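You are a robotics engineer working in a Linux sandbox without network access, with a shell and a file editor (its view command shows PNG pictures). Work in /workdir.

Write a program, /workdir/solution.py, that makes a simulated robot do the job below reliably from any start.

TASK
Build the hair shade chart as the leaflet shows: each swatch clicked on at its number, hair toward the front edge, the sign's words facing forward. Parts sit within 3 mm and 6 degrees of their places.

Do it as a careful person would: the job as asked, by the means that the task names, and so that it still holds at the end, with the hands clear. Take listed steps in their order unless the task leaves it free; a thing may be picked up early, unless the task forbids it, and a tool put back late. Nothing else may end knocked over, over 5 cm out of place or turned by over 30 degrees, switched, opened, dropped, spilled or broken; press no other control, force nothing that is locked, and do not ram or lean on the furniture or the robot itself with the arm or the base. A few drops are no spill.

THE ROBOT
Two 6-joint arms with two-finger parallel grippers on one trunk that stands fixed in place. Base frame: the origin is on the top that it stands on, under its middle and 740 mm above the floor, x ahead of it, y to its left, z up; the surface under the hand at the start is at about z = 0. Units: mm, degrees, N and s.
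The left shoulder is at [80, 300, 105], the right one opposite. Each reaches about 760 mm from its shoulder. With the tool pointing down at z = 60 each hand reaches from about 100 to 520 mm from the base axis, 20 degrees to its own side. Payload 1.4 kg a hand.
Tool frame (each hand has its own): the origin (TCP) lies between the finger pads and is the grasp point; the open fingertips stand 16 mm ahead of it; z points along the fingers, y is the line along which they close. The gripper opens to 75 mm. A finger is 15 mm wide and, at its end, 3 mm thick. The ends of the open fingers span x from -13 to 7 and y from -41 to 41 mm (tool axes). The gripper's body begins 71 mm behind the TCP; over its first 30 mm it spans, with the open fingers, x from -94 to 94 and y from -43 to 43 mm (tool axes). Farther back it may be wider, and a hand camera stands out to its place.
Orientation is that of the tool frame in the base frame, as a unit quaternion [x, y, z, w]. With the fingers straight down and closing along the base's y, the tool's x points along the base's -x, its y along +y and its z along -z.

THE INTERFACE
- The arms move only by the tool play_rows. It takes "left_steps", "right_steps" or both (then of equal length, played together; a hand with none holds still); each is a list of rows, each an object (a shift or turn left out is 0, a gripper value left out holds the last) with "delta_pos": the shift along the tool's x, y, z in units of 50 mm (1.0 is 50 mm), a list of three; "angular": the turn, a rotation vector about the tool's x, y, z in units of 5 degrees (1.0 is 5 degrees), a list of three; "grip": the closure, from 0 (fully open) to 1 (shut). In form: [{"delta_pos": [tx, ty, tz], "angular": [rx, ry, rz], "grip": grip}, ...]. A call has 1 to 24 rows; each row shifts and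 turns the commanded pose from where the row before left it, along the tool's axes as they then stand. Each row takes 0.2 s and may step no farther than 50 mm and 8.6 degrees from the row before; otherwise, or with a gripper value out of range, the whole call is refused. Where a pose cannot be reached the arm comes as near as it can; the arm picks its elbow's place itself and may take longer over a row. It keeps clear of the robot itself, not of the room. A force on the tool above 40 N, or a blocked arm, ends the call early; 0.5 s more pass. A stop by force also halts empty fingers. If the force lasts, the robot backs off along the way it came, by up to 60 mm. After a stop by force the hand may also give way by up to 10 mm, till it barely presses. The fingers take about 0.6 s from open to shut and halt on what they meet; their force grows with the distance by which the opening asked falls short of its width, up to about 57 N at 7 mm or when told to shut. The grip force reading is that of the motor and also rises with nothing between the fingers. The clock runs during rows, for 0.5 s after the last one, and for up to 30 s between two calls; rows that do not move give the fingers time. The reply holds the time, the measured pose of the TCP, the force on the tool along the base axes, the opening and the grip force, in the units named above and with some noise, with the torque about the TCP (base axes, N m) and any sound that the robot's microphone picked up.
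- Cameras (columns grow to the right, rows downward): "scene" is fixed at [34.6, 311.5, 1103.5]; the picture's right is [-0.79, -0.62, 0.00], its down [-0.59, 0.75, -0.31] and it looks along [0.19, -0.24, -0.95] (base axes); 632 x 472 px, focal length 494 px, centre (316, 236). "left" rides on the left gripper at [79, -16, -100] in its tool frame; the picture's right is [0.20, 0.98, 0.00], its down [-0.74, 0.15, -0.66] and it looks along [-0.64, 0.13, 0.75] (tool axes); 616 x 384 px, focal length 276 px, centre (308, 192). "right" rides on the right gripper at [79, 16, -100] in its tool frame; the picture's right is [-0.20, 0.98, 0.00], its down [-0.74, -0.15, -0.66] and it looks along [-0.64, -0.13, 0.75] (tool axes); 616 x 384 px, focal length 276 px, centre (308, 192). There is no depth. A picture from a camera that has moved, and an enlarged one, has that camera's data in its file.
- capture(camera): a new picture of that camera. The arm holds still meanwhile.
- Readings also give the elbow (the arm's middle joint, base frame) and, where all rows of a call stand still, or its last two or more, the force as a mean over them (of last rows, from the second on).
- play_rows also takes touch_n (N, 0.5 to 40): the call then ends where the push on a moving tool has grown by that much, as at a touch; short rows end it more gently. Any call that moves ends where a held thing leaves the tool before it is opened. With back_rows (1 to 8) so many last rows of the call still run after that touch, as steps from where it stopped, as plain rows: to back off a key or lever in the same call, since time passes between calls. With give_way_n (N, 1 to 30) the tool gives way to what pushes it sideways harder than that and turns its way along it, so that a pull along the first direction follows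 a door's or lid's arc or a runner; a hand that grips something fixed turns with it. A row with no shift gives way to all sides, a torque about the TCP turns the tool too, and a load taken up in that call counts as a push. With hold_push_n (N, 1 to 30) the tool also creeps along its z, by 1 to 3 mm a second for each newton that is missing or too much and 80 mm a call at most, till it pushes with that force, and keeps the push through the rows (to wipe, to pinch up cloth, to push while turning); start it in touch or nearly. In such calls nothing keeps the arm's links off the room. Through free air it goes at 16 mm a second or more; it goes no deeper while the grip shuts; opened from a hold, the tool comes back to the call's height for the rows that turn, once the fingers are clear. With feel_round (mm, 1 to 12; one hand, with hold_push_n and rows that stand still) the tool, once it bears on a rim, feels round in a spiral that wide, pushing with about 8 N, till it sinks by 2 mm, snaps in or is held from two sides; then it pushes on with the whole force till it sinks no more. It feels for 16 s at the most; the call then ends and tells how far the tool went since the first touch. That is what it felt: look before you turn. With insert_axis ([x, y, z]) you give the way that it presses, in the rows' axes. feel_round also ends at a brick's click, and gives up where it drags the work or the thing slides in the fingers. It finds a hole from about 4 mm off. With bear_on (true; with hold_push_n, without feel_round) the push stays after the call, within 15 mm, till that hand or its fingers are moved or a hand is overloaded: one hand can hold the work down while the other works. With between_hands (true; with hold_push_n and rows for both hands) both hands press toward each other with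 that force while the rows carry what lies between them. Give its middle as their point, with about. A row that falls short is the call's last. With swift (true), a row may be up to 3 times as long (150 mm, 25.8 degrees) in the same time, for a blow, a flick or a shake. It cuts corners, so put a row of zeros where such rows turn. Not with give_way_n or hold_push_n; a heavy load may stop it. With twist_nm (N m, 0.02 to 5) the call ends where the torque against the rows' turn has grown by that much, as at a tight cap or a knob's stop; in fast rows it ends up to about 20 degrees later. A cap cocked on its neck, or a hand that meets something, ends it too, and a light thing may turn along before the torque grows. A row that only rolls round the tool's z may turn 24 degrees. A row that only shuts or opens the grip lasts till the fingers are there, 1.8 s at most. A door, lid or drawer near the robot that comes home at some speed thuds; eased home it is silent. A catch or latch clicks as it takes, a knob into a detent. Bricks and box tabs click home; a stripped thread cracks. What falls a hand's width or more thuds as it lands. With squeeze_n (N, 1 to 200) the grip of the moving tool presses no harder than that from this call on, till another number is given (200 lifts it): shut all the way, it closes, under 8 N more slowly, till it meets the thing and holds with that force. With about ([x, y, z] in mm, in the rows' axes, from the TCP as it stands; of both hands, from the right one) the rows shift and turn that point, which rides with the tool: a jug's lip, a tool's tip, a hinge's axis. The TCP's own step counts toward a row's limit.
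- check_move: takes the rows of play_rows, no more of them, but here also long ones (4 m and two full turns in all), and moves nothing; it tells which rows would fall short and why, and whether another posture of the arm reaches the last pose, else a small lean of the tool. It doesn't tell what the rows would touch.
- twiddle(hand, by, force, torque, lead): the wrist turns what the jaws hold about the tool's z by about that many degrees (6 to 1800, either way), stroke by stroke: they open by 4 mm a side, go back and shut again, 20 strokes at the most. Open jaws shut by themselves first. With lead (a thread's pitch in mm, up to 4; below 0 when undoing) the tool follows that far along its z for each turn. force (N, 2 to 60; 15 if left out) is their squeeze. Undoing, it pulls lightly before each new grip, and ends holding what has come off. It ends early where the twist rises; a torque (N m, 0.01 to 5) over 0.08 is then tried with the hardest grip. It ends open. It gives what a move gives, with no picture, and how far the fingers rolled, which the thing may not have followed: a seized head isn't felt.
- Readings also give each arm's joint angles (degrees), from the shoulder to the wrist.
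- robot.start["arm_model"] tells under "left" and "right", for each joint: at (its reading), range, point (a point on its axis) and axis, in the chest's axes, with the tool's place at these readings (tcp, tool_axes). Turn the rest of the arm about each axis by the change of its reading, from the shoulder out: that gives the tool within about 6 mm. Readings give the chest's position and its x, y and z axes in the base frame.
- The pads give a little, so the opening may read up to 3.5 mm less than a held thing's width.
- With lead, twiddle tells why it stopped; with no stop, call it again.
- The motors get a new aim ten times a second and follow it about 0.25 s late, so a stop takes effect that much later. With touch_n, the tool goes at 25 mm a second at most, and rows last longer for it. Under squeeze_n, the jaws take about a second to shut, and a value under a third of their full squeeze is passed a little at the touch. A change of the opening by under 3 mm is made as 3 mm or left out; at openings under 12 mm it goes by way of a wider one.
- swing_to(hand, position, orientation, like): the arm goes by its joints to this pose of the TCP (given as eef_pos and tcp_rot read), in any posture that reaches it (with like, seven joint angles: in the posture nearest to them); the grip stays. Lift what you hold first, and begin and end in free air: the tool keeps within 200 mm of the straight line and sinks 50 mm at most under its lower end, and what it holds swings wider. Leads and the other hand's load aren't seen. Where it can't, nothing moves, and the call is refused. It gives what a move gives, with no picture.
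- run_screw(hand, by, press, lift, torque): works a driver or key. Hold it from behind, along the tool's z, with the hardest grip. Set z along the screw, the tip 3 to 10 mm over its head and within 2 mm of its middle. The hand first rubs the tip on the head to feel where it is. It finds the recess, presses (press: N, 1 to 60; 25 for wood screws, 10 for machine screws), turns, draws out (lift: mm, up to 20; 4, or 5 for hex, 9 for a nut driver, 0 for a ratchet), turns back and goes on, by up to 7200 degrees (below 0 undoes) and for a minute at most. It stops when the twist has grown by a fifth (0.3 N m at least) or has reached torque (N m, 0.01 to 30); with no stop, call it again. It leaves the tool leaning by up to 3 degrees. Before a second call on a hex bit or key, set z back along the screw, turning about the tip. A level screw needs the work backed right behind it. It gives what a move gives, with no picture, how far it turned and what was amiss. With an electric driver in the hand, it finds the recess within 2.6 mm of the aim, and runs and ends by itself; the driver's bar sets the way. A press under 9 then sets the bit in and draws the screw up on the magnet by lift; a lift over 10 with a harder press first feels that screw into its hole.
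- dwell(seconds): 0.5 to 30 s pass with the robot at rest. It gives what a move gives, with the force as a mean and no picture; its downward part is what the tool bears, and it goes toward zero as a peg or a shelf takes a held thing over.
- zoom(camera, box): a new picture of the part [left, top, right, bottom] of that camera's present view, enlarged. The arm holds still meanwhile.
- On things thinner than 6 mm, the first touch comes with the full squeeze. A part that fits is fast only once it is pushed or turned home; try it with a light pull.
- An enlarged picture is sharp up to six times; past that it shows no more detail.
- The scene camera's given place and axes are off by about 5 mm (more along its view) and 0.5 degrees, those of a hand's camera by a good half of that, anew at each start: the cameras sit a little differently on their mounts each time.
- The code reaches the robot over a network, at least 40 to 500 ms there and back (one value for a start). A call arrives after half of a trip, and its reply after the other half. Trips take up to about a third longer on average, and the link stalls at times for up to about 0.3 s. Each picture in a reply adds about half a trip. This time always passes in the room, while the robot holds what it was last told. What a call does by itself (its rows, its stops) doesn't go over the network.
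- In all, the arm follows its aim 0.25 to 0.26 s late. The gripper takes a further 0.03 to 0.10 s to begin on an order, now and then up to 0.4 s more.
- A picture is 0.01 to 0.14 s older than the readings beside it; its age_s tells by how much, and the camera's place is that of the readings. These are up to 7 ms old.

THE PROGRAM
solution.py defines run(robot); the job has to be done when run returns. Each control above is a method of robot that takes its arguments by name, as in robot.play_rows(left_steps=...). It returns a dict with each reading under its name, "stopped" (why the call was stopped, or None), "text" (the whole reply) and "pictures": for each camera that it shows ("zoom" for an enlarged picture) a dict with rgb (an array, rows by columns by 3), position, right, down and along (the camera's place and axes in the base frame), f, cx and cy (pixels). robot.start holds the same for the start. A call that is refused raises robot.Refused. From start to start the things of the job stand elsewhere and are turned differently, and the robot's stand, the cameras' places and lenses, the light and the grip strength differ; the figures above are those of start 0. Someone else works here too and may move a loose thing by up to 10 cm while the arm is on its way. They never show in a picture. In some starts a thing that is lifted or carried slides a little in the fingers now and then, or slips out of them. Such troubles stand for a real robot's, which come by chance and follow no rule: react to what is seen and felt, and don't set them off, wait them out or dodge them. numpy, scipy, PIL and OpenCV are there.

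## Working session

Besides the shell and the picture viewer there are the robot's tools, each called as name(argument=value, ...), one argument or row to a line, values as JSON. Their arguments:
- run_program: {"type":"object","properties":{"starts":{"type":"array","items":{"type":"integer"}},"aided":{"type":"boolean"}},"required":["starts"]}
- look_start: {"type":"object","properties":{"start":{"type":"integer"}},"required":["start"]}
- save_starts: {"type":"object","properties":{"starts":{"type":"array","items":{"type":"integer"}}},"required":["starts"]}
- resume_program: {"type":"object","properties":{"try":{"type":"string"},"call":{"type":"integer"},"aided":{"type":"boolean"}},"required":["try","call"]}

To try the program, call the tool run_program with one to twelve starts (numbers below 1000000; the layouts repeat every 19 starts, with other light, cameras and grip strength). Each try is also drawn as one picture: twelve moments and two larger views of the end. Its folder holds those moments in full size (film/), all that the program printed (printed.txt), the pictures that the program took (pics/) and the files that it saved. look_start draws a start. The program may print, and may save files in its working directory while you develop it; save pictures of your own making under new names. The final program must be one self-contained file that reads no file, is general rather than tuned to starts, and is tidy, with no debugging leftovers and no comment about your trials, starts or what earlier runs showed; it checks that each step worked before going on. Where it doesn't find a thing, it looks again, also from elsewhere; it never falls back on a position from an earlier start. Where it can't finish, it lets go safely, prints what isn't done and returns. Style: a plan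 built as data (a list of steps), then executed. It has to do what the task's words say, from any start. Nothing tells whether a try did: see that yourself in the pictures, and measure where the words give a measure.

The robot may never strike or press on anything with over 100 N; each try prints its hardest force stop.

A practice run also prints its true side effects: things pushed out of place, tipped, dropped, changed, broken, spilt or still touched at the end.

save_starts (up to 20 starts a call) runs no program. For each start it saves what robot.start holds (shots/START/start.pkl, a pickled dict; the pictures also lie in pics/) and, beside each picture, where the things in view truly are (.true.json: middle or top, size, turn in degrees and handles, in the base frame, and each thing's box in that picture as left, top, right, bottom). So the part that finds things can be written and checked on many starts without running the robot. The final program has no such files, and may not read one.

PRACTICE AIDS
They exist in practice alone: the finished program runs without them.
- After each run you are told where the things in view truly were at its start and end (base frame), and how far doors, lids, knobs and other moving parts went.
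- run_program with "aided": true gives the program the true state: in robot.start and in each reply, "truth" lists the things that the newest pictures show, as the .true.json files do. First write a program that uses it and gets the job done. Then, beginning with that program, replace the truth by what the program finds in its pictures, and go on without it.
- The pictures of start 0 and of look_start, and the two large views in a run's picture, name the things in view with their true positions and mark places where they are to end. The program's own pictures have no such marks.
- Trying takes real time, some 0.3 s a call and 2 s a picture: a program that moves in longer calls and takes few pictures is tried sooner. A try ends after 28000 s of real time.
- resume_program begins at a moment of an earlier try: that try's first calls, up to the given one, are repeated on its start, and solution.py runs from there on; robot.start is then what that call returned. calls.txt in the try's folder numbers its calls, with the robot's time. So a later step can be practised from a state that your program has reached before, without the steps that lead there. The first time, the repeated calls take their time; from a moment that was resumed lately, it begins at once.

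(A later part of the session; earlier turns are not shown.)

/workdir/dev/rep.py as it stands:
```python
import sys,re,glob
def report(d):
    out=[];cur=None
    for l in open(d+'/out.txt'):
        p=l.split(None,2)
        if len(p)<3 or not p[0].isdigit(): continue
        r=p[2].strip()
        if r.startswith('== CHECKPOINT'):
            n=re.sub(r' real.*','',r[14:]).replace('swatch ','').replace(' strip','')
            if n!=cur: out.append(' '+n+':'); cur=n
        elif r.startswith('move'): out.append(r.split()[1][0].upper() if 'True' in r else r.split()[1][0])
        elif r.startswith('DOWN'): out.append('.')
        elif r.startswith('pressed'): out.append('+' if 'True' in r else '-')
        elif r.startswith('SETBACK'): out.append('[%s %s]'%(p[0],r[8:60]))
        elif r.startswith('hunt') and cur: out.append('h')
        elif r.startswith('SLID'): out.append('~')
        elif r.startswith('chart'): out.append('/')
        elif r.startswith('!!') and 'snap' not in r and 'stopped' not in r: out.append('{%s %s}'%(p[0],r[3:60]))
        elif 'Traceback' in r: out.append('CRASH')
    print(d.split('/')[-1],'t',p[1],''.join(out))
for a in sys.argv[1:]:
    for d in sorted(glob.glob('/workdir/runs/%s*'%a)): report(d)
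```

run_program(
  starts=[142,151,137,440044,143,150],
)

```text
start 142: the program ran to its end; ended at 1085 s after 515 calls; force stops 0; side effects: none; picture: runs/031_start142/film.png
truly, at the start (base frame, mm): chart base middle [295.0, 102.0, 15.0], turned -91.0 degrees; sign post middle [392.0, -221.0, 41.0], turned 139.0 degrees; sign post middle [172.0, -356.0, 35.0], turned -62.0 degrees; chart sign middle [420.0, -190.0, 37.0], turned -90.0 degrees; fashion shade strip middle [285.0, 430.0, 16.0], turned -90.0 degrees; natural shade strip middle [177.0, 430.0, 16.0], turned -90.0 degrees; warm shade strip middle [393.0, 430.0, 16.0], turned -90.0 degrees; hair swatch middle [240.0, -263.0, 14.0], turned -44.0 degrees; hair swatch middle [335.0, -188.0, 14.0], turned -90.0 degrees; hair swatch middle [163.0, -135.0, 14.0], turned -90.0 degrees; hair swatch middle [249.0, -82.0, 14.0], turned -90.0 degrees; hair swatch middle [343.0, -83.0, 14.0], turned -127.0 degrees; hair swatch middle [166.0, -242.0, 14.0], turned 67.0 degrees; hair swatch middle [249.0, -135.0, 14.0], turned -90.0 degrees; hair swatch middle [249.0, -188.0, 14.0], turned -90.0 degrees; hair swatch middle [163.0, -188.0, 14.0], turned -90.0 degrees
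truly, at the end (base frame, mm): chart base middle [295.0, 102.0, 15.0], turned -91.0 degrees; sign post middle [426.0, 199.0, 51.0], turned -91.0 degrees; sign post middle [421.0, -1.0, 51.0], turned 88.0 degrees; chart sign middle [423.0, 99.0, 63.0], turned -91.0 degrees; fashion shade strip middle [191.0, 104.0, 26.0], turned -92.0 degrees; natural shade strip middle [359.0, 100.0, 26.0], turned -92.0 degrees; warm shade strip middle [275.0, 102.0, 26.0], turned -91.0 degrees; hair swatch middle [354.0, 178.0, 29.0], turned -90.0 degrees; hair swatch middle [352.0, 126.0, 29.0], turned -92.0 degrees; hair swatch middle [351.0, 74.0, 29.0], turned -90.0 degrees; hair swatch middle [349.0, 21.0, 29.0], turned -89.0 degrees; hair swatch middle [269.0, 180.0, 29.0], turned -91.0 degrees; hair swatch middle [268.0, 128.0, 29.0], turned -91.0 degrees; hair swatch middle [267.0, 76.0, 29.0], turned -91.0 degrees; hair swatch middle [266.0, 24.0, 29.0], turned -90.0 degrees; hair swatch middle [186.0, 183.0, 29.0], turned -92.0 degrees
The shade chart is built.

start 151: the program ran to its end; ended at 1369 s after 605 calls; force stops 0; side effects: none; picture: runs/031_start151/film.png
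truly, at the start (base frame, mm): chart base middle [346.0, 69.0, 15.0], turned -89.0 degrees; sign post middle [435.0, -369.0, 41.0], turned 44.0 degrees; sign post middle [349.0, -328.0, 41.0], turned -82.0 degrees; chart sign middle [470.0, -240.0, 37.0], turned -90.0 degrees; fashion shade strip middle [335.0, 380.0, 16.0], turned -90.0 degrees; natural shade strip middle [227.0, 380.0, 16.0], turned -90.0 degrees; warm shade strip middle [443.0, 380.0, 16.0], turned -90.0 degrees; hair swatch middle [299.0, -291.0, 14.0], turned -90.0 degrees; hair swatch middle [385.0, -238.0, 14.0], turned -90.0 degrees; hair swatch middle [213.0, -185.0, 14.0], turned -90.0 degrees; hair swatch middle [299.0, -132.0, 14.0], turned -90.0 degrees; hair swatch middle [385.0, -132.0, 14.0], turned -90.0 degrees; hair swatch middle [213.0, -291.0, 14.0], turned -90.0 degrees; hair swatch middle [299.0, -185.0, 14.0], turned -90.0 degrees; hair swatch middle [299.0, -238.0, 14.0], turned -90.0 degrees; hair swatch middle [213.0, -238.0, 14.0], turned -90.0 degrees
truly, at the end (base frame, mm): chart base middle [346.0, 69.0, 15.0], turned -89.0 degrees; sign post middle [471.0, 172.0, 51.0], turned -88.0 degrees; sign post middle [475.0, -28.0, 51.0], turned 91.0 degrees; chart sign middle [474.0, 71.0, 63.0], turned -89.0 degrees; fashion shade strip middle [241.0, 67.0, 26.0], turned -89.0 degrees; natural shade strip middle [409.0, 71.0, 26.0], turned -89.0 degrees; warm shade strip middle [326.0, 68.0, 26.0], turned -89.0 degrees; hair swatch middle [401.0, 148.0, 29.0], turned -88.0 degrees; hair swatch middle [402.0, 96.0, 29.0], turned -89.0 degrees; hair swatch middle [403.0, 45.0, 29.0], turned -89.0 degrees; hair swatch middle [404.0, -7.0, 29.0], turned -89.0 degrees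; hair swatch middle [317.0, 146.0, 29.0], turned -88.0 degrees; hair swatch middle [318.0, 94.0, 29.0], turned -89.0 degrees; hair swatch middle [319.0, 42.0, 29.0], turned -89.0 degrees; hair swatch middle [320.0, -10.0, 29.0], turned -88.0 degrees; hair swatch middle [232.0, 145.0, 29.0], turned -89.0 degrees
Setback: stopped in row 5 (left hand): the held thing left the tool; the commanded pose is now the measured one
Setback: it does not go in
The shade chart is built.

start 137: the program ran to its end; ended at 1099 s after 546 calls; force stops 0; side effects: none; picture: runs/031_start137/film.png
truly, at the start (base frame, mm): chart base middle [345.0, 85.0, 15.0], turned -94.0 degrees; sign post middle [439.0, -223.0, 41.0], turned 103.0 degrees; sign post middle [331.0, -359.0, 41.0], turned 45.0 degrees; chart sign middle [470.0, -240.0, 37.0], turned -90.0 degrees; fashion shade strip middle [335.0, 380.0, 16.0], turned -90.0 degrees; natural shade strip middle [227.0, 380.0, 16.0], turned -90.0 degrees; warm shade strip middle [443.0, 380.0, 16.0], turned -90.0 degrees; hair swatch middle [299.0, -291.0, 14.0], turned -90.0 degrees; hair swatch middle [385.0, -238.0, 14.0], turned -90.0 degrees; hair swatch middle [213.0, -185.0, 14.0], turned -90.0 degrees; hair swatch middle [299.0, -132.0, 14.0], turned -90.0 degrees; hair swatch middle [385.0, -132.0, 14.0], turned -90.0 degrees; hair swatch middle [213.0, -291.0, 14.0], turned -90.0 degrees; hair swatch middle [303.0, -196.0, 14.0], turned 96.0 degrees; hair swatch middle [299.0, -238.0, 14.0], turned -90.0 degrees; hair swatch middle [213.0, -238.0, 14.0], turned -90.0 degrees
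truly, at the end (base frame, mm): chart base middle [345.0, 85.0, 15.0], turned -94.0 degrees; sign post middle [467.0, -24.0, 51.0], turned 86.0 degrees; sign post middle [480.0, 177.0, 51.0], turned -94.0 degrees; chart sign middle [474.0, 76.0, 63.0], turned -94.0 degrees; fashion shade strip middle [241.0, 92.0, 26.0], turned -94.0 degrees; natural shade strip middle [410.0, 81.0, 26.0], turned -94.0 degrees; warm shade strip middle [326.0, 87.0, 26.0], turned -94.0 degrees; hair swatch middle [408.0, 160.0, 29.0], turned -94.0 degrees; hair swatch middle [404.0, 108.0, 29.0], turned -94.0 degrees; hair swatch middle [401.0, 56.0, 29.0], turned -94.0 degrees; hair swatch middle [397.0, 4.0, 29.0], turned -94.0 degrees; hair swatch middle [324.0, 165.0, 29.0], turned -94.0 degrees; hair swatch middle [321.0, 114.0, 29.0], turned -95.0 degrees; hair swatch middle [317.0, 61.0, 29.0], turned -94.0 degrees; hair swatch middle [313.0, 9.0, 29.0], turned -94.0 degrees; hair swatch middle [239.0, 171.0, 29.0], turned -94.0 degrees
The shade chart is built.

start 440044: the program ran to its end; ended at 1123 s after 538 calls; force stops 0; side effects: none; picture: runs/031_start440044/film.png
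truly, at the start (base frame, mm): chart base middle [345.0, 85.0, 15.0], turned -94.0 degrees; sign post middle [439.0, -223.0, 41.0], turned 103.0 degrees; sign post middle [331.0, -359.0, 41.0], turned 45.0 degrees; chart sign middle [470.0, -240.0, 37.0], turned -90.0 degrees; fashion shade strip middle [335.0, 380.0, 16.0], turned -90.0 degrees; natural shade strip middle [227.0, 380.0, 16.0], turned -90.0 degrees; warm shade strip middle [443.0, 380.0, 16.0], turned -90.0 degrees; hair swatch middle [299.0, -291.0, 14.0], turned -90.0 degrees; hair swatch middle [385.0, -238.0, 14.0], turned -90.0 degrees; hair swatch middle [213.0, -185.0, 14.0], turned -90.0 degrees; hair swatch middle [299.0, -132.0, 14.0], turned -90.0 degrees; hair swatch middle [385.0, -132.0, 14.0], turned -90.0 degrees; hair swatch middle [213.0, -291.0, 14.0], turned -90.0 degrees; hair swatch middle [303.0, -196.0, 14.0], turned 96.0 degrees; hair swatch middle [299.0, -238.0, 14.0], turned -90.0 degrees; hair swatch middle [213.0, -238.0, 14.0], turned -90.0 degrees
truly, at the end (base frame, mm): chart base middle [345.0, 85.0, 15.0], turned -94.0 degrees; sign post middle [480.0, 176.0, 51.0], turned -93.0 degrees; sign post middle [467.0, -24.0, 51.0], turned 86.0 degrees; chart sign middle [474.0, 75.0, 63.0], turned -94.0 degrees; fashion shade strip middle [241.0, 92.0, 26.0], turned -94.0 degrees; natural shade strip middle [409.0, 81.0, 26.0], turned -94.0 degrees; warm shade strip middle [326.0, 87.0, 26.0], turned -94.0 degrees; hair swatch middle [408.0, 160.0, 29.0], turned -94.0 degrees; hair swatch middle [404.0, 108.0, 29.0], turned -96.0 degrees; hair swatch middle [400.0, 57.0, 29.0], turned -96.0 degrees; hair swatch middle [397.0, 4.0, 29.0], turned -95.0 degrees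; hair swatch middle [324.0, 165.0, 29.0], turned -94.0 degrees; hair swatch middle [320.0, 114.0, 29.0], turned -95.0 degrees; hair swatch middle [316.0, 62.0, 29.0], turned -95.0 degrees; hair swatch middle [239.0, 170.0, 29.0], turned -94.0 degrees; hair swatch middle [236.0, 119.0, 29.0], turned -95.0 degrees
Setback: it is not where it seemed to be
The shade chart is built.

start 143: the program ran to its end; ended at 1063 s after 525 calls; force stops 0; side effects: none; picture: runs/031_start143/film.png
truly, at the start (base frame, mm): chart base middle [355.0, 52.0, 15.0], turned -90.0 degrees; sign post middle [480.0, -422.0, 9.0], turned -138.0 degrees; sign post middle [297.0, -339.0, 41.0], turned -136.0 degrees; chart sign middle [470.0, -240.0, 37.0], turned -90.0 degrees; fashion shade strip middle [336.0, 373.0, 16.0], turned -90.0 degrees; natural shade strip middle [228.0, 373.0, 16.0], turned -90.0 degrees; warm shade strip middle [471.0, 428.0, 16.0], turned -85.0 degrees; hair swatch middle [299.0, -291.0, 14.0], turned -90.0 degrees; hair swatch middle [385.0, -238.0, 14.0], turned -90.0 degrees; hair swatch middle [213.0, -185.0, 14.0], turned -90.0 degrees; hair swatch middle [299.0, -132.0, 14.0], turned -90.0 degrees; hair swatch middle [385.0, -132.0, 14.0], turned -90.0 degrees; hair swatch middle [213.0, -291.0, 14.0], turned -90.0 degrees; hair swatch middle [299.0, -185.0, 14.0], turned -90.0 degrees; hair swatch middle [299.0, -238.0, 14.0], turned -90.0 degrees; hair swatch middle [213.0, -238.0, 14.0], turned -90.0 degrees
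truly, at the end (base frame, mm): chart base middle [355.0, 52.0, 15.0], turned -90.0 degrees; sign post middle [483.0, -48.0, 51.0], turned 90.0 degrees; sign post middle [484.0, 151.0, 51.0], turned -90.0 degrees; chart sign middle [483.0, 51.0, 63.0], turned -90.0 degrees; fashion shade strip middle [251.0, 53.0, 26.0], turned -90.0 degrees; natural shade strip middle [418.0, 51.0, 26.0], turned -90.0 degrees; warm shade strip middle [335.0, 52.0, 26.0], turned -90.0 degrees; hair swatch middle [411.0, 129.0, 29.0], turned -89.0 degrees; hair swatch middle [411.0, 77.0, 29.0], turned -90.0 degrees; hair swatch middle [411.0, 25.0, 29.0], turned -90.0 degrees; hair swatch middle [411.0, -27.0, 29.0], turned -88.0 degrees; hair swatch middle [328.0, 130.0, 29.0], turned -91.0 degrees; hair swatch middle [327.0, 78.0, 29.0], turned -89.0 degrees; hair swatch middle [327.0, 26.0, 29.0], turned -90.0 degrees; hair swatch middle [327.0, -26.0, 29.0], turned -90.0 degrees; hair swatch middle [244.0, 131.0, 29.0], turned -90.0 degrees
The shade chart is built.

start 150: the program ran to its end; ended at 1180 s after 528 calls; force stops 0; side effects: none; picture: runs/031_start150/film.png
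truly, at the start (base frame, mm): chart base middle [339.0, 67.0, 15.0], turned -94.0 degrees; sign post middle [530.0, -294.0, 9.0], turned -1.0 degrees; sign post middle [375.0, -428.0, 9.0], turned -104.0 degrees; chart sign middle [470.0, -240.0, 37.0], turned -90.0 degrees; fashion shade strip middle [335.0, 380.0, 16.0], turned -90.0 degrees; natural shade strip middle [227.0, 380.0, 16.0], turned -90.0 degrees; warm shade strip middle [443.0, 380.0, 16.0], turned -90.0 degrees; hair swatch middle [299.0, -291.0, 14.0], turned -90.0 degrees; hair swatch middle [385.0, -238.0, 14.0], turned -90.0 degrees; hair swatch middle [213.0, -185.0, 14.0], turned -90.0 degrees; hair swatch middle [299.0, -132.0, 14.0], turned -90.0 degrees; hair swatch middle [385.0, -132.0, 14.0], turned -90.0 degrees; hair swatch middle [213.0, -291.0, 14.0], turned -90.0 degrees; hair swatch middle [299.0, -185.0, 14.0], turned -90.0 degrees; hair swatch middle [297.0, -242.0, 14.0], turned 71.0 degrees; hair swatch middle [213.0, -238.0, 14.0], turned -90.0 degrees
truly, at the end (base frame, mm): chart base middle [339.0, 67.0, 15.0], turned -94.0 degrees; sign post middle [460.0, -41.0, 51.0], turned 86.0 degrees; sign post middle [473.0, 158.0, 51.0], turned -93.0 degrees; chart sign middle [467.0, 59.0, 63.0], turned -94.0 degrees; fashion shade strip middle [234.0, 73.0, 26.0], turned -94.0 degrees; natural shade strip middle [402.0, 62.0, 26.0], turned -94.0 degrees; warm shade strip middle [319.0, 68.0, 26.0], turned -94.0 degrees; hair swatch middle [400.0, 140.0, 29.0], turned -93.0 degrees; hair swatch middle [396.0, 89.0, 29.0], turned -94.0 degrees; hair swatch middle [393.0, 37.0, 29.0], turned -94.0 degrees; hair swatch middle [390.0, -15.0, 29.0], turned -94.0 degrees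; hair swatch middle [317.0, 147.0, 29.0], turned -94.0 degrees; hair swatch middle [314.0, 95.0, 29.0], turned -93.0 degrees; hair swatch middle [310.0, 43.0, 29.0], turned -94.0 degrees; hair swatch middle [307.0, -9.0, 29.0], turned -94.0 degrees; hair swatch middle [232.0, 151.0, 29.0], turned -94.0 degrees
Setback: stopped in row 5 (left hand): the held thing left the tool; the commanded pose is now the measured one
The shade chart is built.
```

```bash
cd /workdir && python dev/rep.py 031 2>&1 | tail -80
```

```text
031_start137 t 1099  natural:L. warm:L. fashion:L./ 1.0:rL.+ 4.0:rrL.+ 7.0:R.+ 10.0:R.+/ 5.6:rL..+ 6.4:rR.+ 8.3:R.+ 9.5:R..+/ V2:rL.+ B1:R.+ T3:R.+ S1:R.+/ left post:rL. right post:R~...../ sign:R../ end:
031_start142 t 1085  natural:L. warm:L. fashion:L./ 1.0:rlL.+ 4.0:R.+ 7.0:R.+ 10.0:L.+/ 5.6:L.+ 6.4:rR.+ 8.3:L.+ 9.5:R.+/ V2:rL.+ B1:R.+ T3:R.+ S1:R.+/ left post:rL. right post:rR./ sign:R../ end:
031_start143 t 1063  natural:L. warm:L. fashion:L./ 1.0:rL.+ 4.0:R..+ 7.0:R.+ 10.0:R.+/h 5.6:R..+ 6.4:rrR.+ 8.3:R.+ 9.5:R.+/ V2:R.+ B1:R.+ T3:L.+ S1:R.+/ left post:rL. right post:rrR./ sign:R../ end:
031_start150 t 1180  natural:L. warm:L[61 stopped in row 5 (left hand): the held thing left th]/hL. fashion:L./ 1.0:rL.+ 4.0:R.+ 7.0:R. 10.0:R.+/ 5.6:R.+ 6.4:rR.+ 8.3:R.+ 9.5:R..+/ V2:rR.+ B1:R.+ T3:R.+ S1:R.+/ left post:rL. right post:rhrR./ sign:R../ end:
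031_start151 t 1369  natural:L. warm:L. fashion:L[78 stopped in row 5 (left hand): the held thing left th]/hL./ 1.0:rrL.+ 4.0:R..+ 7.0:R....+ 10.0:R.+/ 5.6:R.+ 6.4:rR.+ 8.3:R..+ 9.5:R.+/ V2:rR.+ B1:R.+ T3:R.+ S1:R.+/ left post:rL~........[492 it does not go in]/L~. right post:R./ sign:R../ end:
031_start440044 t 1123  natural:L. warm:L. fashion:L./ 1.0:rL.+ 4.0:rrLh[153 it is not where it seemed to be]/hrL.+ 7.0:R.+ 10.0:R.+/ 5.6:rL. 6.4:rR.+ 8.3:R.+ 9.5:R.+/ V2:rL.+ B1:R.+ T3:L.+ S1:R.+/ left post:L. right post:R./ sign:R../ end:
```

View /workdir/runs/031_start151/film.png

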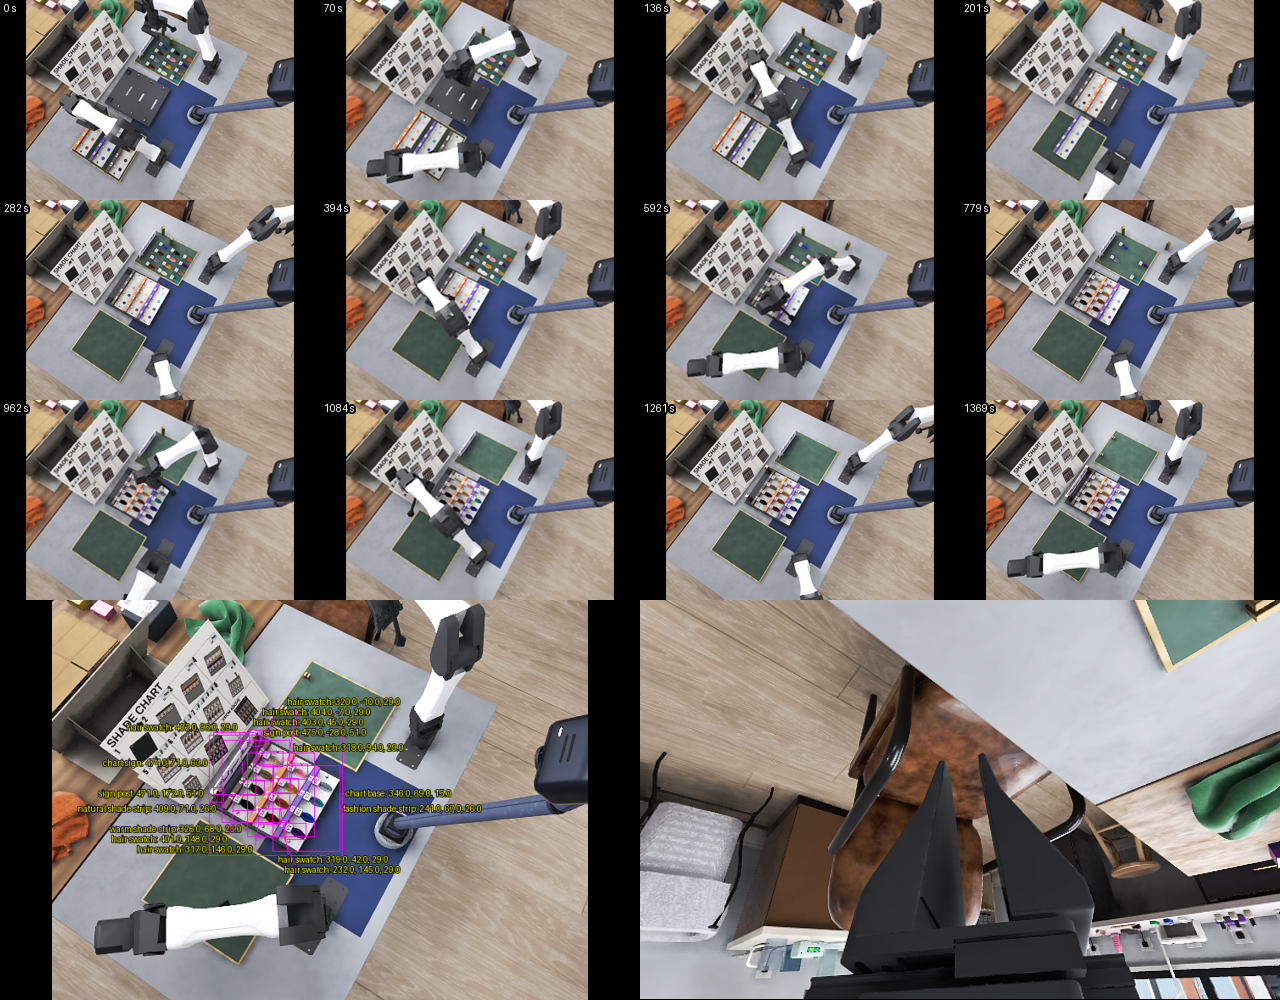

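```bash
cd /workdir && cat src/a_geom.py src/b_shapes.py src/c_view.py
```

```text
import base64
import collections
import contextlib
import copy
import functools
import itertools
import zlib

import cv2
import numpy as np
from scipy.optimize import least_squares, linprog
from scipy.spatial.transform import Rotation

# ---------------------------------------------------------------- rigid motions (mm, degrees)


def spin(axis, deg):
    """Rotation matrix about a unit axis, or a stack of them for many angles."""
    (x, y, z), a = axis, np.radians(deg)[..., None, None]
    K = np.array([[0, -z, y], [z, 0, -x], [-y, x, 0]])
    return np.eye(3) + np.sin(a) * K + (1 - np.cos(a)) * (K @ K)


Rx, Ry, Rz = (functools.partial(spin, axis) for axis in np.eye(3))


def rotv(v):
    """Rotation matrix of a rotation vector in radians."""
    return spin(unit(v), np.degrees(norm(v)))


def logr(R):
    return Rotation.from_matrix(R[:3, :3]).as_rotvec()


def pose(R=None, p=(0, 0, 0)):
    T = np.eye(4)
    if R is not None:
        T[:3, :3] = R
    T[:3, 3] = p
    return T


def shift(x=0.0, y=0.0, z=0.0):
    return pose(None, (x, y, z))


def inv(T):
    return np.linalg.inv(T)


def app(T, P):
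    """Points moved by a pose, or by each of a stack of poses."""
    return np.asarray(P, float) @ np.swapaxes(T[..., :3, :3], -1, -2) + (T[:3, 3] if T.ndim == 2 else T[..., None, :3, 3])


def norm(v):
    return np.linalg.norm(v, axis=-1)


def unit(v):
    return v / np.maximum(np.linalg.norm(v, axis=-1, keepdims=True), 1e-9)


def wrap(deg):
    return (deg + 180) % 360 - 180


def yaw_of(T):
    return np.degrees(np.arctan2(T[1, 0] - T[0, 1], T[0, 0] + T[1, 1]))


def tilt_of(T):
    return np.degrees(np.arccos(np.clip(T[2, 2], -1, 1)))


def gap(A, B):
    """Distance and angle between two poses."""
    return norm(A[:3, 3] - B[:3, 3]), np.degrees(norm(logr(inv(A) @ B)))


def from_twist(x):
    """Pose of six numbers: a shift and a rotation vector in degrees."""
    return pose(rotv(np.radians(x[3:])), x[:3])


def to_twist(T):
    return np.r_[T[:3, 3], np.degrees(logr(T))]


def between(A, B, s):
    return pose(A[:3, :3] @ rotv(s * logr(inv(A) @ B)), A[:3, 3] + s * (B[:3, 3] - A[:3, 3]))


def turned_about(point, R):
    return pose(R, point - R @ point)


def grid(*axes):
    return np.stack(np.meshgrid(*axes, indexing="ij"), -1).reshape(-1, len(axes)).astype(float)


DOWN = np.diag([-1.0, 1.0, -1.0])


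# ---------------------------------------------------------------- shapes of the parts
# A part's frame has x toward the chart's back, y to its left and z up from its underside.


class Shape:
    """Boxes (x0, x1, y0, y1, z0, z1) and level circles (x, y, z, r), with points on their edges.

    Lines are (points, the way they face). Soft boxes hide and obstruct like the others but have no edges to look for.
    A tube runs along x through oval sections (x, half width, half height, z). It is less exact than the rest:
    an edge's direction is longer than 1 by the millimetres that the edge may be off.
    """

    def __init__(self, boxes, circles=(), soft=(), lines=(), tube=(), step=3.0, bevel=0.6):
        self.boxes = np.array(list(boxes) + list(soft), float).reshape(-1, 3, 2)
        self.lo, self.hi = self.boxes[:, :, 0].min(0), self.boxes[:, :, 1].max(0)
        self.corners = grid(*np.c_[self.lo, self.hi])
        eye, rows = np.eye(3), []
        for box in self.boxes[:len(boxes)]:
            for a, i, j in itertools.product(range(3), range(2), range(2)):
                b, c = (a + 1) % 3, (a + 2) % 3
                lo, hi = box[a, 0] + 1.2, box[a, 1] - 1.2
                count = max(1, round(min((hi - lo) / step, 9 * np.sqrt(abs(hi - lo)) / step)))
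                for s in lo + (hi - lo) * (np.arange(count) + 0.5) / count:
                    point = s * eye[a] + box[b, i] * eye[b] + box[c, j] * eye[c]
                    n1, n2 = (2 * i - 1) * eye[b], (2 * j - 1) * eye[c]
                    full = [self.holds(point + 0.2 * d, len(boxes)) for d in (n1 - n2, n2 - n1, n1 + n2)]
                    if not any(full):
                        rows.append(np.r_[point - bevel * (n1 + n2), eye[a], n1, n2, bevel])
                    elif full[2] and full[0] != full[1]:
                        rows.append(np.r_[point, eye[a], -n1 if full[0] else n1, -n2 if full[1] else n2, 0])
        for x, y, z, r in circles:
            for a in np.linspace(0, 2 * np.pi, max(12, round(6 * r / step)), endpoint=False):
                c, s = np.cos(a), np.sin(a)
                rows.append(np.r_[x + r * c, y + r * s, z, -s, c, 0, eye[2], eye[2], 0])
        for points, facing in lines:
            points = np.array(points, float)
            way = np.r_[0, np.cumsum(norm(np.diff(points, axis=0)))]
            for s in np.arange(step / 2, way[-1], step):
                a, b = (np.array([np.interp(s + d, way, axis) for axis in points.T]) for d in (-0.3, 0.3))
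                rows.append(np.r_[(a + b) / 2, unit(b - a), facing, facing, 0])
        self.skin = np.zeros((0, 1, 9))
        if tube:
            stations, *sizes = np.transpose(tube)
            x, a = np.meshgrid(np.arange(stations[0], stations[-1], 1.6 * step), np.radians(np.arange(0, 360, 6)), indexing="ij")
            wide, high, z = (np.interp(x, stations, size) for size in sizes)
            P = np.stack([x, wide * np.cos(a), z + high * np.sin(a)], -1)
            along, across = np.gradient(P, axis=(0, 1))
            self.skin = np.concatenate([P, 2.4 * unit(along), np.cross(along, across)], -1)
            rows += [np.r_[stations[0] - 1, y, z[0, 0] + high[0, 0] / 2, 2.4 * eye[1], eye[2], -eye[0], 0] for y in np.arange(-4, 4.1, 1)]
        self.edges = np.array(rows).reshape(-1, 13)

    def holds(self, point, count):
        boxes = self.boxes[:count]
        return bool(((point > boxes[:, :, 0]) & (point < boxes[:, :, 1])).all(1).any())

    def outline(self, eye):
        """The edges that face an eye, in the shape's frame: points, directions, and points just clear of them."""
        P, D, N1, N2, r = np.split(self.edges, [3, 6, 9, 12], axis=1)
        ray = unit(eye - P)
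        f1, f2 = (ray * N1).sum(1), (ray * N2).sum(1)
        mid, side = unit(N1 + N2), unit(np.cross(ray, D))
        side *= np.sign((side * mid).sum(1))[:, None]
        crease = np.minimum(f1, f2) > 0
        P = P + r * np.where(crease[:, None], mid, side)
        seen = np.where(crease, np.minimum(f1, f2) > 0.08, np.maximum(f1, f2) > 0)
        slant = ((eye - self.skin[..., :3]) * self.skin[..., 6:]).sum(-1)
        rim = self.skin[slant * np.roll(slant, 1, 1) < 0]
        rim[:, 6:] = rim[:, :3] + 18 * unit(eye - rim[:, :3])
        return np.hsplit(np.vstack([np.c_[P, D, P + 0.9 * mid][seen], rim]), 3)

    def hides(self, eye, P, grow=0.0):
        """Which points lie behind or within the shape, seen from an eye."""
        d = eye - P
        d = 1 / np.where(np.abs(d) < 1e-9, 1e-9, d)[:, None]
        a = (self.boxes[:, :, 0] - grow - P[:, None]) * d
        b = (self.boxes[:, :, 1] + grow - P[:, None]) * d
        near, far = np.minimum(a, b).max(2), np.maximum(a, b).min(2)
        return ((near < far) & (far > 0) & (near < 1)).any(1)

    def distance(self, P):
        """Signed distance of points to the shape."""
        d = np.maximum(self.boxes[:, :, 0] - P[:, None], P[:, None] - self.boxes[:, :, 1])
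        return (norm(np.maximum(d, 0)) + np.minimum(d.max(2), 0)).min(1)


def block(x, y, dx, dy, z0, z1):
    return (x - dx / 2, x + dx / 2, y - dy / 2, y + dy / 2, z0, z1)


def frame_of(x, y, dx, dy, wall, z0, z1):
    """The four walls of a rectangular rim."""
    return ([block(x + s * (dx - wall) / 2, y, wall, dy, z0, z1) for s in (-1, 1)]
            + [block(x, y + s * (dy - wall) / 2, dx - 2 * wall, wall, z0, z1) for s in (-1, 1)])


# ---------------------------------------------------------------- pictures and edge fitting


def tones(rgb):
    """Lightness and two colour differences, on a log scale."""
    return np.log(rgb + 0.08) @ np.float32([[1 / 3, 1, 0], [1 / 3, -1, -1], [1 / 3, 0, 1]])


class View:
    """One picture with its camera's pose T and a mask of what the robot itself covers."""

    BINS = 8

    def __init__(self, pic):
        self.rgb = np.ascontiguousarray(pic["rgb"], np.uint8)
        self.f, self.c = float(pic["f"]), np.array([pic["cx"], pic["cy"]], float) - 0.5
        U, _, V = np.linalg.svd(np.c_[pic["right"], pic["down"], pic["along"]])
        self.T = pose(U @ V, pic["position"])
        self.size = np.array(self.rgb.shape[1::-1])
        self.covered = np.zeros(self.rgb.shape[:2], np.uint8)
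        self.soft = cv2.GaussianBlur(self.rgb.astype(np.float32), (0, 0), 0.7)
        bright = self.soft[::4, ::4].reshape(-1, 3)
        bright = bright[(bright.min(1) > 0.8 * bright.max(1)) & (bright.min(1) > 60) & (bright.max(1) < 250)]
        cast = np.median(bright / bright.mean(1, keepdims=True), 0) if len(bright) else np.ones(3)
        self.white = (cast * np.clip(np.percentile(self.soft[::4, ::4].min(2), 97), 180, 245)).astype(np.float32)
        self._edge_maps, self._likeness = None, {}

    def around(self, P, border=40):
        """The part of this view that shows some points."""
        uv = self.project(P)
        u0, v0 = np.clip(uv.min(0) - border, 0, self.size - 20).astype(int)
        u1, v1 = np.clip(uv.max(0) + border, (u0 + 20, v0 + 20), self.size).astype(int)
        part = copy.copy(self)
        part.rgb, part.soft, part.covered = (a[v0:v1, u0:u1].copy() for a in (self.rgb, self.soft, self.covered))
        part.c, part.size = self.c - (u0, v0), np.array([u1 - u0, v1 - v0])
        part._edge_maps, part._likeness = None, {}
        return part

    def without(self, parts, grow=0):
        """This view with some (shape, pose) pairs masked."""
        rest = copy.copy(self)
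        rest.covered = self.covered.copy()
        for shape, T in parts:
            for box in shape.boxes:
                rest.cover(app(T, grid(*box)), grow)
        return rest

    def project(self, P):
        Q = app(inv(self.T), P)
        return Q[..., :2] / np.maximum(Q[..., 2:], 5) * self.f + self.c

    def onto(self, uv, z):
        """Where pixels meet the level plane at height z."""
        uv = (np.asarray(uv, float) - self.c) / self.f
        d = np.concatenate([uv, np.ones_like(uv[..., :1])], -1) @ self.T[:3, :3].T
        return self.T[:3, 3] + d * (z - self.T[2, 3]) / d[..., 2:]

    def shows(self, uv, border=3):
        inside = ((uv > border) & (uv < self.size - 1 - border)).all(-1)
        ij = np.clip(np.rint(uv), 0, self.size - 1).astype(int)
        return inside & (self.covered[ij[..., 1], ij[..., 0]] == 0)

    def cover(self, P, grow=3):
        """Masks the convex hull of some points."""
        if app(inv(self.T), P)[:, 2].max() > 0:
            hull = cv2.convexHull(np.clip(self.project(P), -2e4, 2e4).astype(np.int32))
            cv2.fillConvexPoly(self.covered, hull, 1)
            cv2.polylines(self.covered, [hull], True, 1, max(1, int(2 * grow)))

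    def colours(self, uv, image=None):
        image = self.soft if image is None else image
        flat = np.clip(uv, -1e4, 1e4).astype(np.float32).reshape(-1, 2)
        count = len(flat)
        flat = np.resize(flat, (count // 1000 + 1, 1000, 2))
        out = cv2.remap(image, flat, None, cv2.INTER_LINEAR, borderMode=cv2.BORDER_REPLICATE)
        return out.reshape((-1,) + image.shape[2:])[:count].reshape(uv.shape[:-1] + image.shape[2:])

    def likeness(self, colour, scale):
        """How much each pixel looks like a colour, from 0 to 255. The scale is in pixels a millimetre.

        The colour of a small thing counts for less where it fills a wide area.
        """
        if colour not in self._likeness:
            pattern = {INK: self.inkiness, PAPER: self.paleness}.get(colour)
            like = pattern(scale) if pattern else cv2.GaussianBlur(self.tint(colour), (0, 0), 1.2 * scale)
            if colour not in (INK, PAPER, GOLD, WHITE, SLATE, GREEN):
                like *= np.minimum(1, 1.15 - cv2.blur(like, (int(70 * scale) + 1,) * 2))
            self._likeness[colour] = np.uint8(255 * like)
        return self._likeness[colour]

    def inkiness(self, scale):
        """How much fine dark print on a light ground there is round each pixel."""
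        grey = (self.soft / self.white).max(2)
        stroke, patch = (cv2.getStructuringElement(cv2.MORPH_ELLIPSE, (2 * int(r * scale) + 3,) * 2) for r in (1.8, 5.5))
        paper = cv2.morphologyEx(grey, cv2.MORPH_CLOSE, stroke)
        broad = cv2.morphologyEx(paper, cv2.MORPH_OPEN, patch) > 0.6
        return np.minimum(1, 12 * cv2.GaussianBlur(np.maximum(paper - grey - 0.03, 0) * broad, (0, 0), 2.5 * scale))

    def paleness(self, scale):
        """How much each pixel belongs to a light patch of a few fingers' width."""
        patch, ground = (cv2.morphologyEx(self.soft.min(2), cv2.MORPH_OPEN, np.ones((2 * int(r * scale) + 1,) * 2)) for r in (6, 38))
        return np.clip(0.2 + (patch - ground) / 20, 0, 1) * self.tint(WHITE)

    def tint(self, colour):
        """How near each pixel is to a colour. Gold mirrors its surroundings, so only its hue counts."""
        if "tones" not in self._likeness:
            self._likeness["tones"] = tones(self.soft / self.white)
        seen = self._likeness["tones"]
        if colour == GOLD:
            red, yellow = seen[..., 1], -seen[..., 2]
            return np.clip((yellow - 0.05 - 1.3 * np.abs(red - 0.25 * yellow + 0.03)) / 0.13, 0, 1)
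        light, a, b = tones(np.float32(colour))
        strength, hue = np.hypot(a, b), np.degrees(np.arctan2(b, a))
        spread = (0.3 + 0.15 * min(strength, 1), 0.06 + 0.36 * strength, 0.05 + 0.15 * strength)
        miss = (seen - np.float32([light, a, b])) @ np.float32(Rx(hue) / spread)
        return 1 / (1 + np.einsum("ijk,ijk->ij", miss, miss) / 6) ** 3

    def faces(self, T, points, normal):
        """How well (0 to 1) some points on a face of a part can be seen."""
        slant = unit(app(inv(T), self.T[:3, 3]) - points.mean(0)) @ normal
        return np.clip(4 * slant - 0.4, 0, 1) * self.shows(self.project(app(T, points))).mean()

    def reads(self, T, points, normal, darkness):
        """How well a face shows a print."""
        uv, weight = self.project(app(T, points)), self.faces(T, points, normal)
        seen = self.shows(uv)
        if weight < 0.2:
            return 0.0
        grey, darkness = self.colours(uv[seen]).mean(1), darkness[seen]
        return weight * (unit(grey.mean() - grey) @ unit(darkness - darkness.mean()) - 0.3)

    def is_blank(self, T, points, normal):
        """How even a face is, from -1 to 1."""
        uv, weight = self.project(app(T, points)), self.faces(T, points, normal)
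        return 0.0 if weight < 0.2 else weight * max(-1, 1 - 12 * np.log(self.colours(uv[self.shows(uv)]) + 15).std(0).max())

    def contrast(self, T, points, normal, aside):
        """How well some points of a face stand out from those on both sides of them."""
        mid, left, right = (np.log(self.colours(self.project(app(T, points + s * np.array(aside)))) + 15) for s in (0, 1, -1))
        step = np.median(np.minimum(norm(mid - left), norm(mid - right)) - 0.5 * norm(left - right))
        return self.faces(T, points, normal) * (np.clip(step / 0.5, 0, 1) - 0.3)

    def edge_maps(self):
        """For each direction, every pixel's distance to the nearest edge of that direction, in quarter pixels."""
        if self._edge_maps is None:
            image = 12 * np.sqrt(cv2.GaussianBlur(self.soft, (0, 0), 0.9) + 12)
            gx, gy = cv2.Sobel(image, cv2.CV_32F, 1, 0), cv2.Sobel(image, cv2.CV_32F, 0, 1)
            best = (gx ** 2 + gy ** 2).argmax(2)[..., None]
            gx, gy = (np.take_along_axis(g, best, 2)[..., 0] for g in (gx, gy))
            thin = cv2.Canny((8 * gx).astype(np.int16), (8 * gy).astype(np.int16), 90, 170, L2gradient=True) > 0
            angle = np.arctan2(gy, gx) / np.pi * self.BINS
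            half = self.BINS / 2
            blank = (np.uint8(~(thin & (np.abs((angle - k + half) % self.BINS - half) < 1.1))) for k in range(self.BINS))
            self._edge_maps = np.stack([cv2.convertScaleAbs(cv2.distanceTransform(b, cv2.DIST_L2, 3), alpha=4) for b in blank])
        return self._edge_maps

    def edge_gaps(self, uv, normal):
        """How far each pixel is from an edge that runs across its normal."""
        bins = np.rint(np.arctan2(normal[..., 1], normal[..., 0]) / np.pi * self.BINS).astype(int) % self.BINS
        ij = np.clip(np.rint(uv), 0, self.size - 1).astype(int)
        return self.edge_maps()[bins, ij[..., 1], ij[..., 0]] / 4

    def outline(self, parts, blockers=()):
        """Edge points and directions of (shape, pose) pairs that nothing hides."""
        eye, found = self.T[:3, 3], []
        for shape, T in parts:
            P, D, Q = shape.outline(app(inv(T), eye))
            found.append(np.c_[app(T, P), D @ T[:3, :3].T, app(T, Q)])
        E = np.vstack(found)
        E = E[(np.abs(self.project(E[:, :3]) - self.size / 2) < self.size / 2 + 60).all(1)]
        for group, grow in ((parts, 0.0), (blockers, 1.5)):
            for shape, T in group:
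                E = E[~shape.hides(app(inv(T), eye), app(inv(T), E[:, 6:]), grow)]
        return E[:, :3], E[:, 3:6]

    def normals(self, P, D):
        uv = self.project(P)
        along = unit(self.project(P + 0.1 * D) - uv)
        return uv, along[..., ::-1] * [-1, 1]

    def crossings(self, uv, normal, reach):
        """Offsets and strengths (0 to 1) of the edges met along each point's normal."""
        steps = np.arange(-reach - 2, reach + 3.0)
        along = normal[:, ::-1] * [1, -1]
        at = (uv[:, None, None] + steps[:, None, None] * normal[:, None, None]
              + np.array([-1.5, 0, 1.5])[:, None] * along[:, None, None])
        profile = self.colours(at).mean(2)
        slope = norm(profile[:, 2:] - profile[:, :-2])
        a, b, c = slope[:, :-2], slope[:, 1:-1], slope[:, 2:]
        peak = (b > a) & (b >= c)
        offset = steps[2:-2] + np.where(peak, 0.5 * (a - c) / np.minimum(a - 2 * b + c, -1e-6), 0)
        level = b ** 2 / (profile[:, 2:-2].mean(2) + 12)
        return offset, peak * (level > 0.25) * level / (level + 1.5)


class Fit:
    """How far some parts must be moved (a world motion) to lie on the edges of the pictures."""

    def __init__(self, move, twist, score, count, cov):
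        self.move, self.twist, self.score, self.count, self.cov = move, twist, score, count, cov


def refine(views, outlines, frame, sigma, twist, widths=(4.0, 2.5, 1.5, 1.0, 0.8)):
    """Draws outlines onto edges. The twist is taken in the frame and held near zero by sigma."""
    prior, back = np.diag(1 / np.maximum(sigma, 1e-3) ** 2), inv(frame)
    twist, H, hits, count = np.array(twist, float), prior, 0.0, 0
    for width in widths:
        move, rows = frame @ from_twist(twist) @ back, []
        centre = app(move, frame[:3, 3])
        for view, (P, D) in zip(views, outlines):
            P = app(move, P)
            uv, normal = view.normals(P, D @ move[:3, :3].T)
            ok = view.shows(uv)
            if ok.sum() < 4:
                continue
            P, uv, normal = P[ok], uv[ok], normal[ok]
            Q = app(inv(view.T), P)
            pull = np.c_[normal, -(normal * Q[:, :2]).sum(1) / Q[:, 2]] * view.f / Q[:, 2:] @ view.T[:3, :3].T
            J = np.c_[pull @ frame[:3, :3], np.radians(np.cross(P - centre, pull) @ frame[:3, :3])]
            rows.append((J, np.maximum(width, (norm(D[ok]) - 1) * view.f / Q[:, 2]), *view.crossings(uv, normal, int(2.5 * width + 2))))
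        if not rows:
            return Fit(np.eye(4), np.zeros(6), 0.0, 0, np.linalg.inv(prior))
        J, slack, offset, strength = (np.concatenate(column) for column in zip(*rows))
        step, index = np.zeros(6), np.arange(len(J))
        for _ in range(4):
            miss = offset - (J @ step)[:, None]
            weight = strength * np.exp(-0.5 * (miss / slack[:, None]) ** 2)
            pick = weight.argmax(1)
            w = weight[index, pick] / (1.5 * slack) ** 2
            H = J.T @ (J * w[:, None]) + prior
            step = np.linalg.solve(H, J.T @ (w * offset[index, pick]) - prior @ twist)
        twist += step
        hits, count = weight[index, pick].sum(), len(J)
    return Fit(frame @ from_twist(twist) @ back, twist, hits / max(count, 1), count, np.linalg.inv(H))


def fit(views, parts, frame, sigma, blockers=(), tries=1500, keep=6):
    """Searches the motions that sigma allows for the one that best lays the parts on the edges."""
    sigma, back = np.array(sigma, float), inv(frame)
    outlines = [view.outline(parts, blockers) for view in views]
    rng = np.random.default_rng(0)
    probes = []
    for view, (P, D) in zip(views, outlines):
        uv, normal = view.normals(P, D)
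        some = rng.permutation(np.flatnonzero(view.shows(uv)))[:160]
        probes.append((view, app(back, P[some]), normal[some]))

    def rate(twists, width):
        turns = Rotation.from_rotvec(twists[:, 3:], degrees=True).as_matrix()
        total = np.zeros(len(twists))
        for view, P, normal in probes:
            uv = view.project(app(frame, P @ turns.transpose(0, 2, 1) + twists[:, None, :3]))
            total += np.where(view.shows(uv), np.maximum(0, 1 - view.edge_gaps(uv, normal) / width), 0.2).sum(1)
        return total

    seeds = [np.zeros(6)]
    if tries:
        twists = rng.normal(size=(tries, 6)) * sigma
        marks = np.concatenate([rate(some, 10) for some in np.array_split(twists, tries // 2000 + 1)])
        twists = twists[np.argsort(-marks)[:3 * keep]]
        for spread, width in ((0.4, 8), (0.25, 6), (0.15, 4)):
            brood = twists[:, None] + spread * sigma * rng.normal(size=(len(twists), 30, 6))
            brood[:, 0] = twists
            marks = rate(brood.reshape(-1, 6), width).reshape(len(twists), -1)
            twists = brood[np.arange(len(twists)), marks.argmax(1)][np.argsort(-marks.max(1))]
        seeds += list(twists[:keep])
    fits = [refine(views, outlines, frame, sigma, seed) for seed in seeds]
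    most = max(f.count for f in fits)
    best = max(fits, key=lambda f: (f.score * f.count + 0.25 * (most - f.count)) / max(most, 1)
               - 0.002 * ((f.twist / np.maximum(sigma, 1e-3)) ** 2).sum())
    moved = [(shape, best.move @ T) for shape, T in parts]
    outlines = [(app(inv(best.move), P), D @ best.move[:3, :3])
                for P, D in (view.outline(moved, blockers) for view in views)]
    return refine(views, outlines, frame, sigma, best.twist, (2.0, 1.2, 0.8, 0.8))


def stitch(whole, tiles, scale):
    """Joins enlarged pictures of one camera into a single large one, in the tones of the whole picture."""
    height, width = (int(n * scale) for n in whole["rgb"].shape[:2])
    coarse = cv2.resize(np.asarray(whole["rgb"], np.uint8), (width, height), interpolation=cv2.INTER_CUBIC)
    out = dict(whole, rgb=coarse.copy(), f=whole["f"] * scale, cx=whole["cx"] * scale, cy=whole["cy"] * scale)
    for pic in tiles:
        k = out["f"] / pic["f"]
        M = np.array([[k, 0, out["cx"] - 0.5 - k * (pic["cx"] - 3.5)], [0, k, out["cy"] - 0.5 - k * (pic["cy"] - 3.5)]])
        rgb = np.asarray(pic["rgb"], np.uint8)[3:-3, 3:-3]
        same = cv2.warpAffine(coarse, M, rgb.shape[1::-1], flags=cv2.WARP_INVERSE_MAP, borderMode=cv2.BORDER_REPLICATE)
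        wanted, found = (cv2.blur(cv2.blur(np.float32(image), (81, 81)), (81, 81)) + 1 for image in (same, rgb))
        cv2.warpAffine(np.uint8(np.clip(rgb * wanted / found, 0, 255)), M, (width, height), out["rgb"], borderMode=cv2.BORDER_TRANSPARENT)
    return out
```

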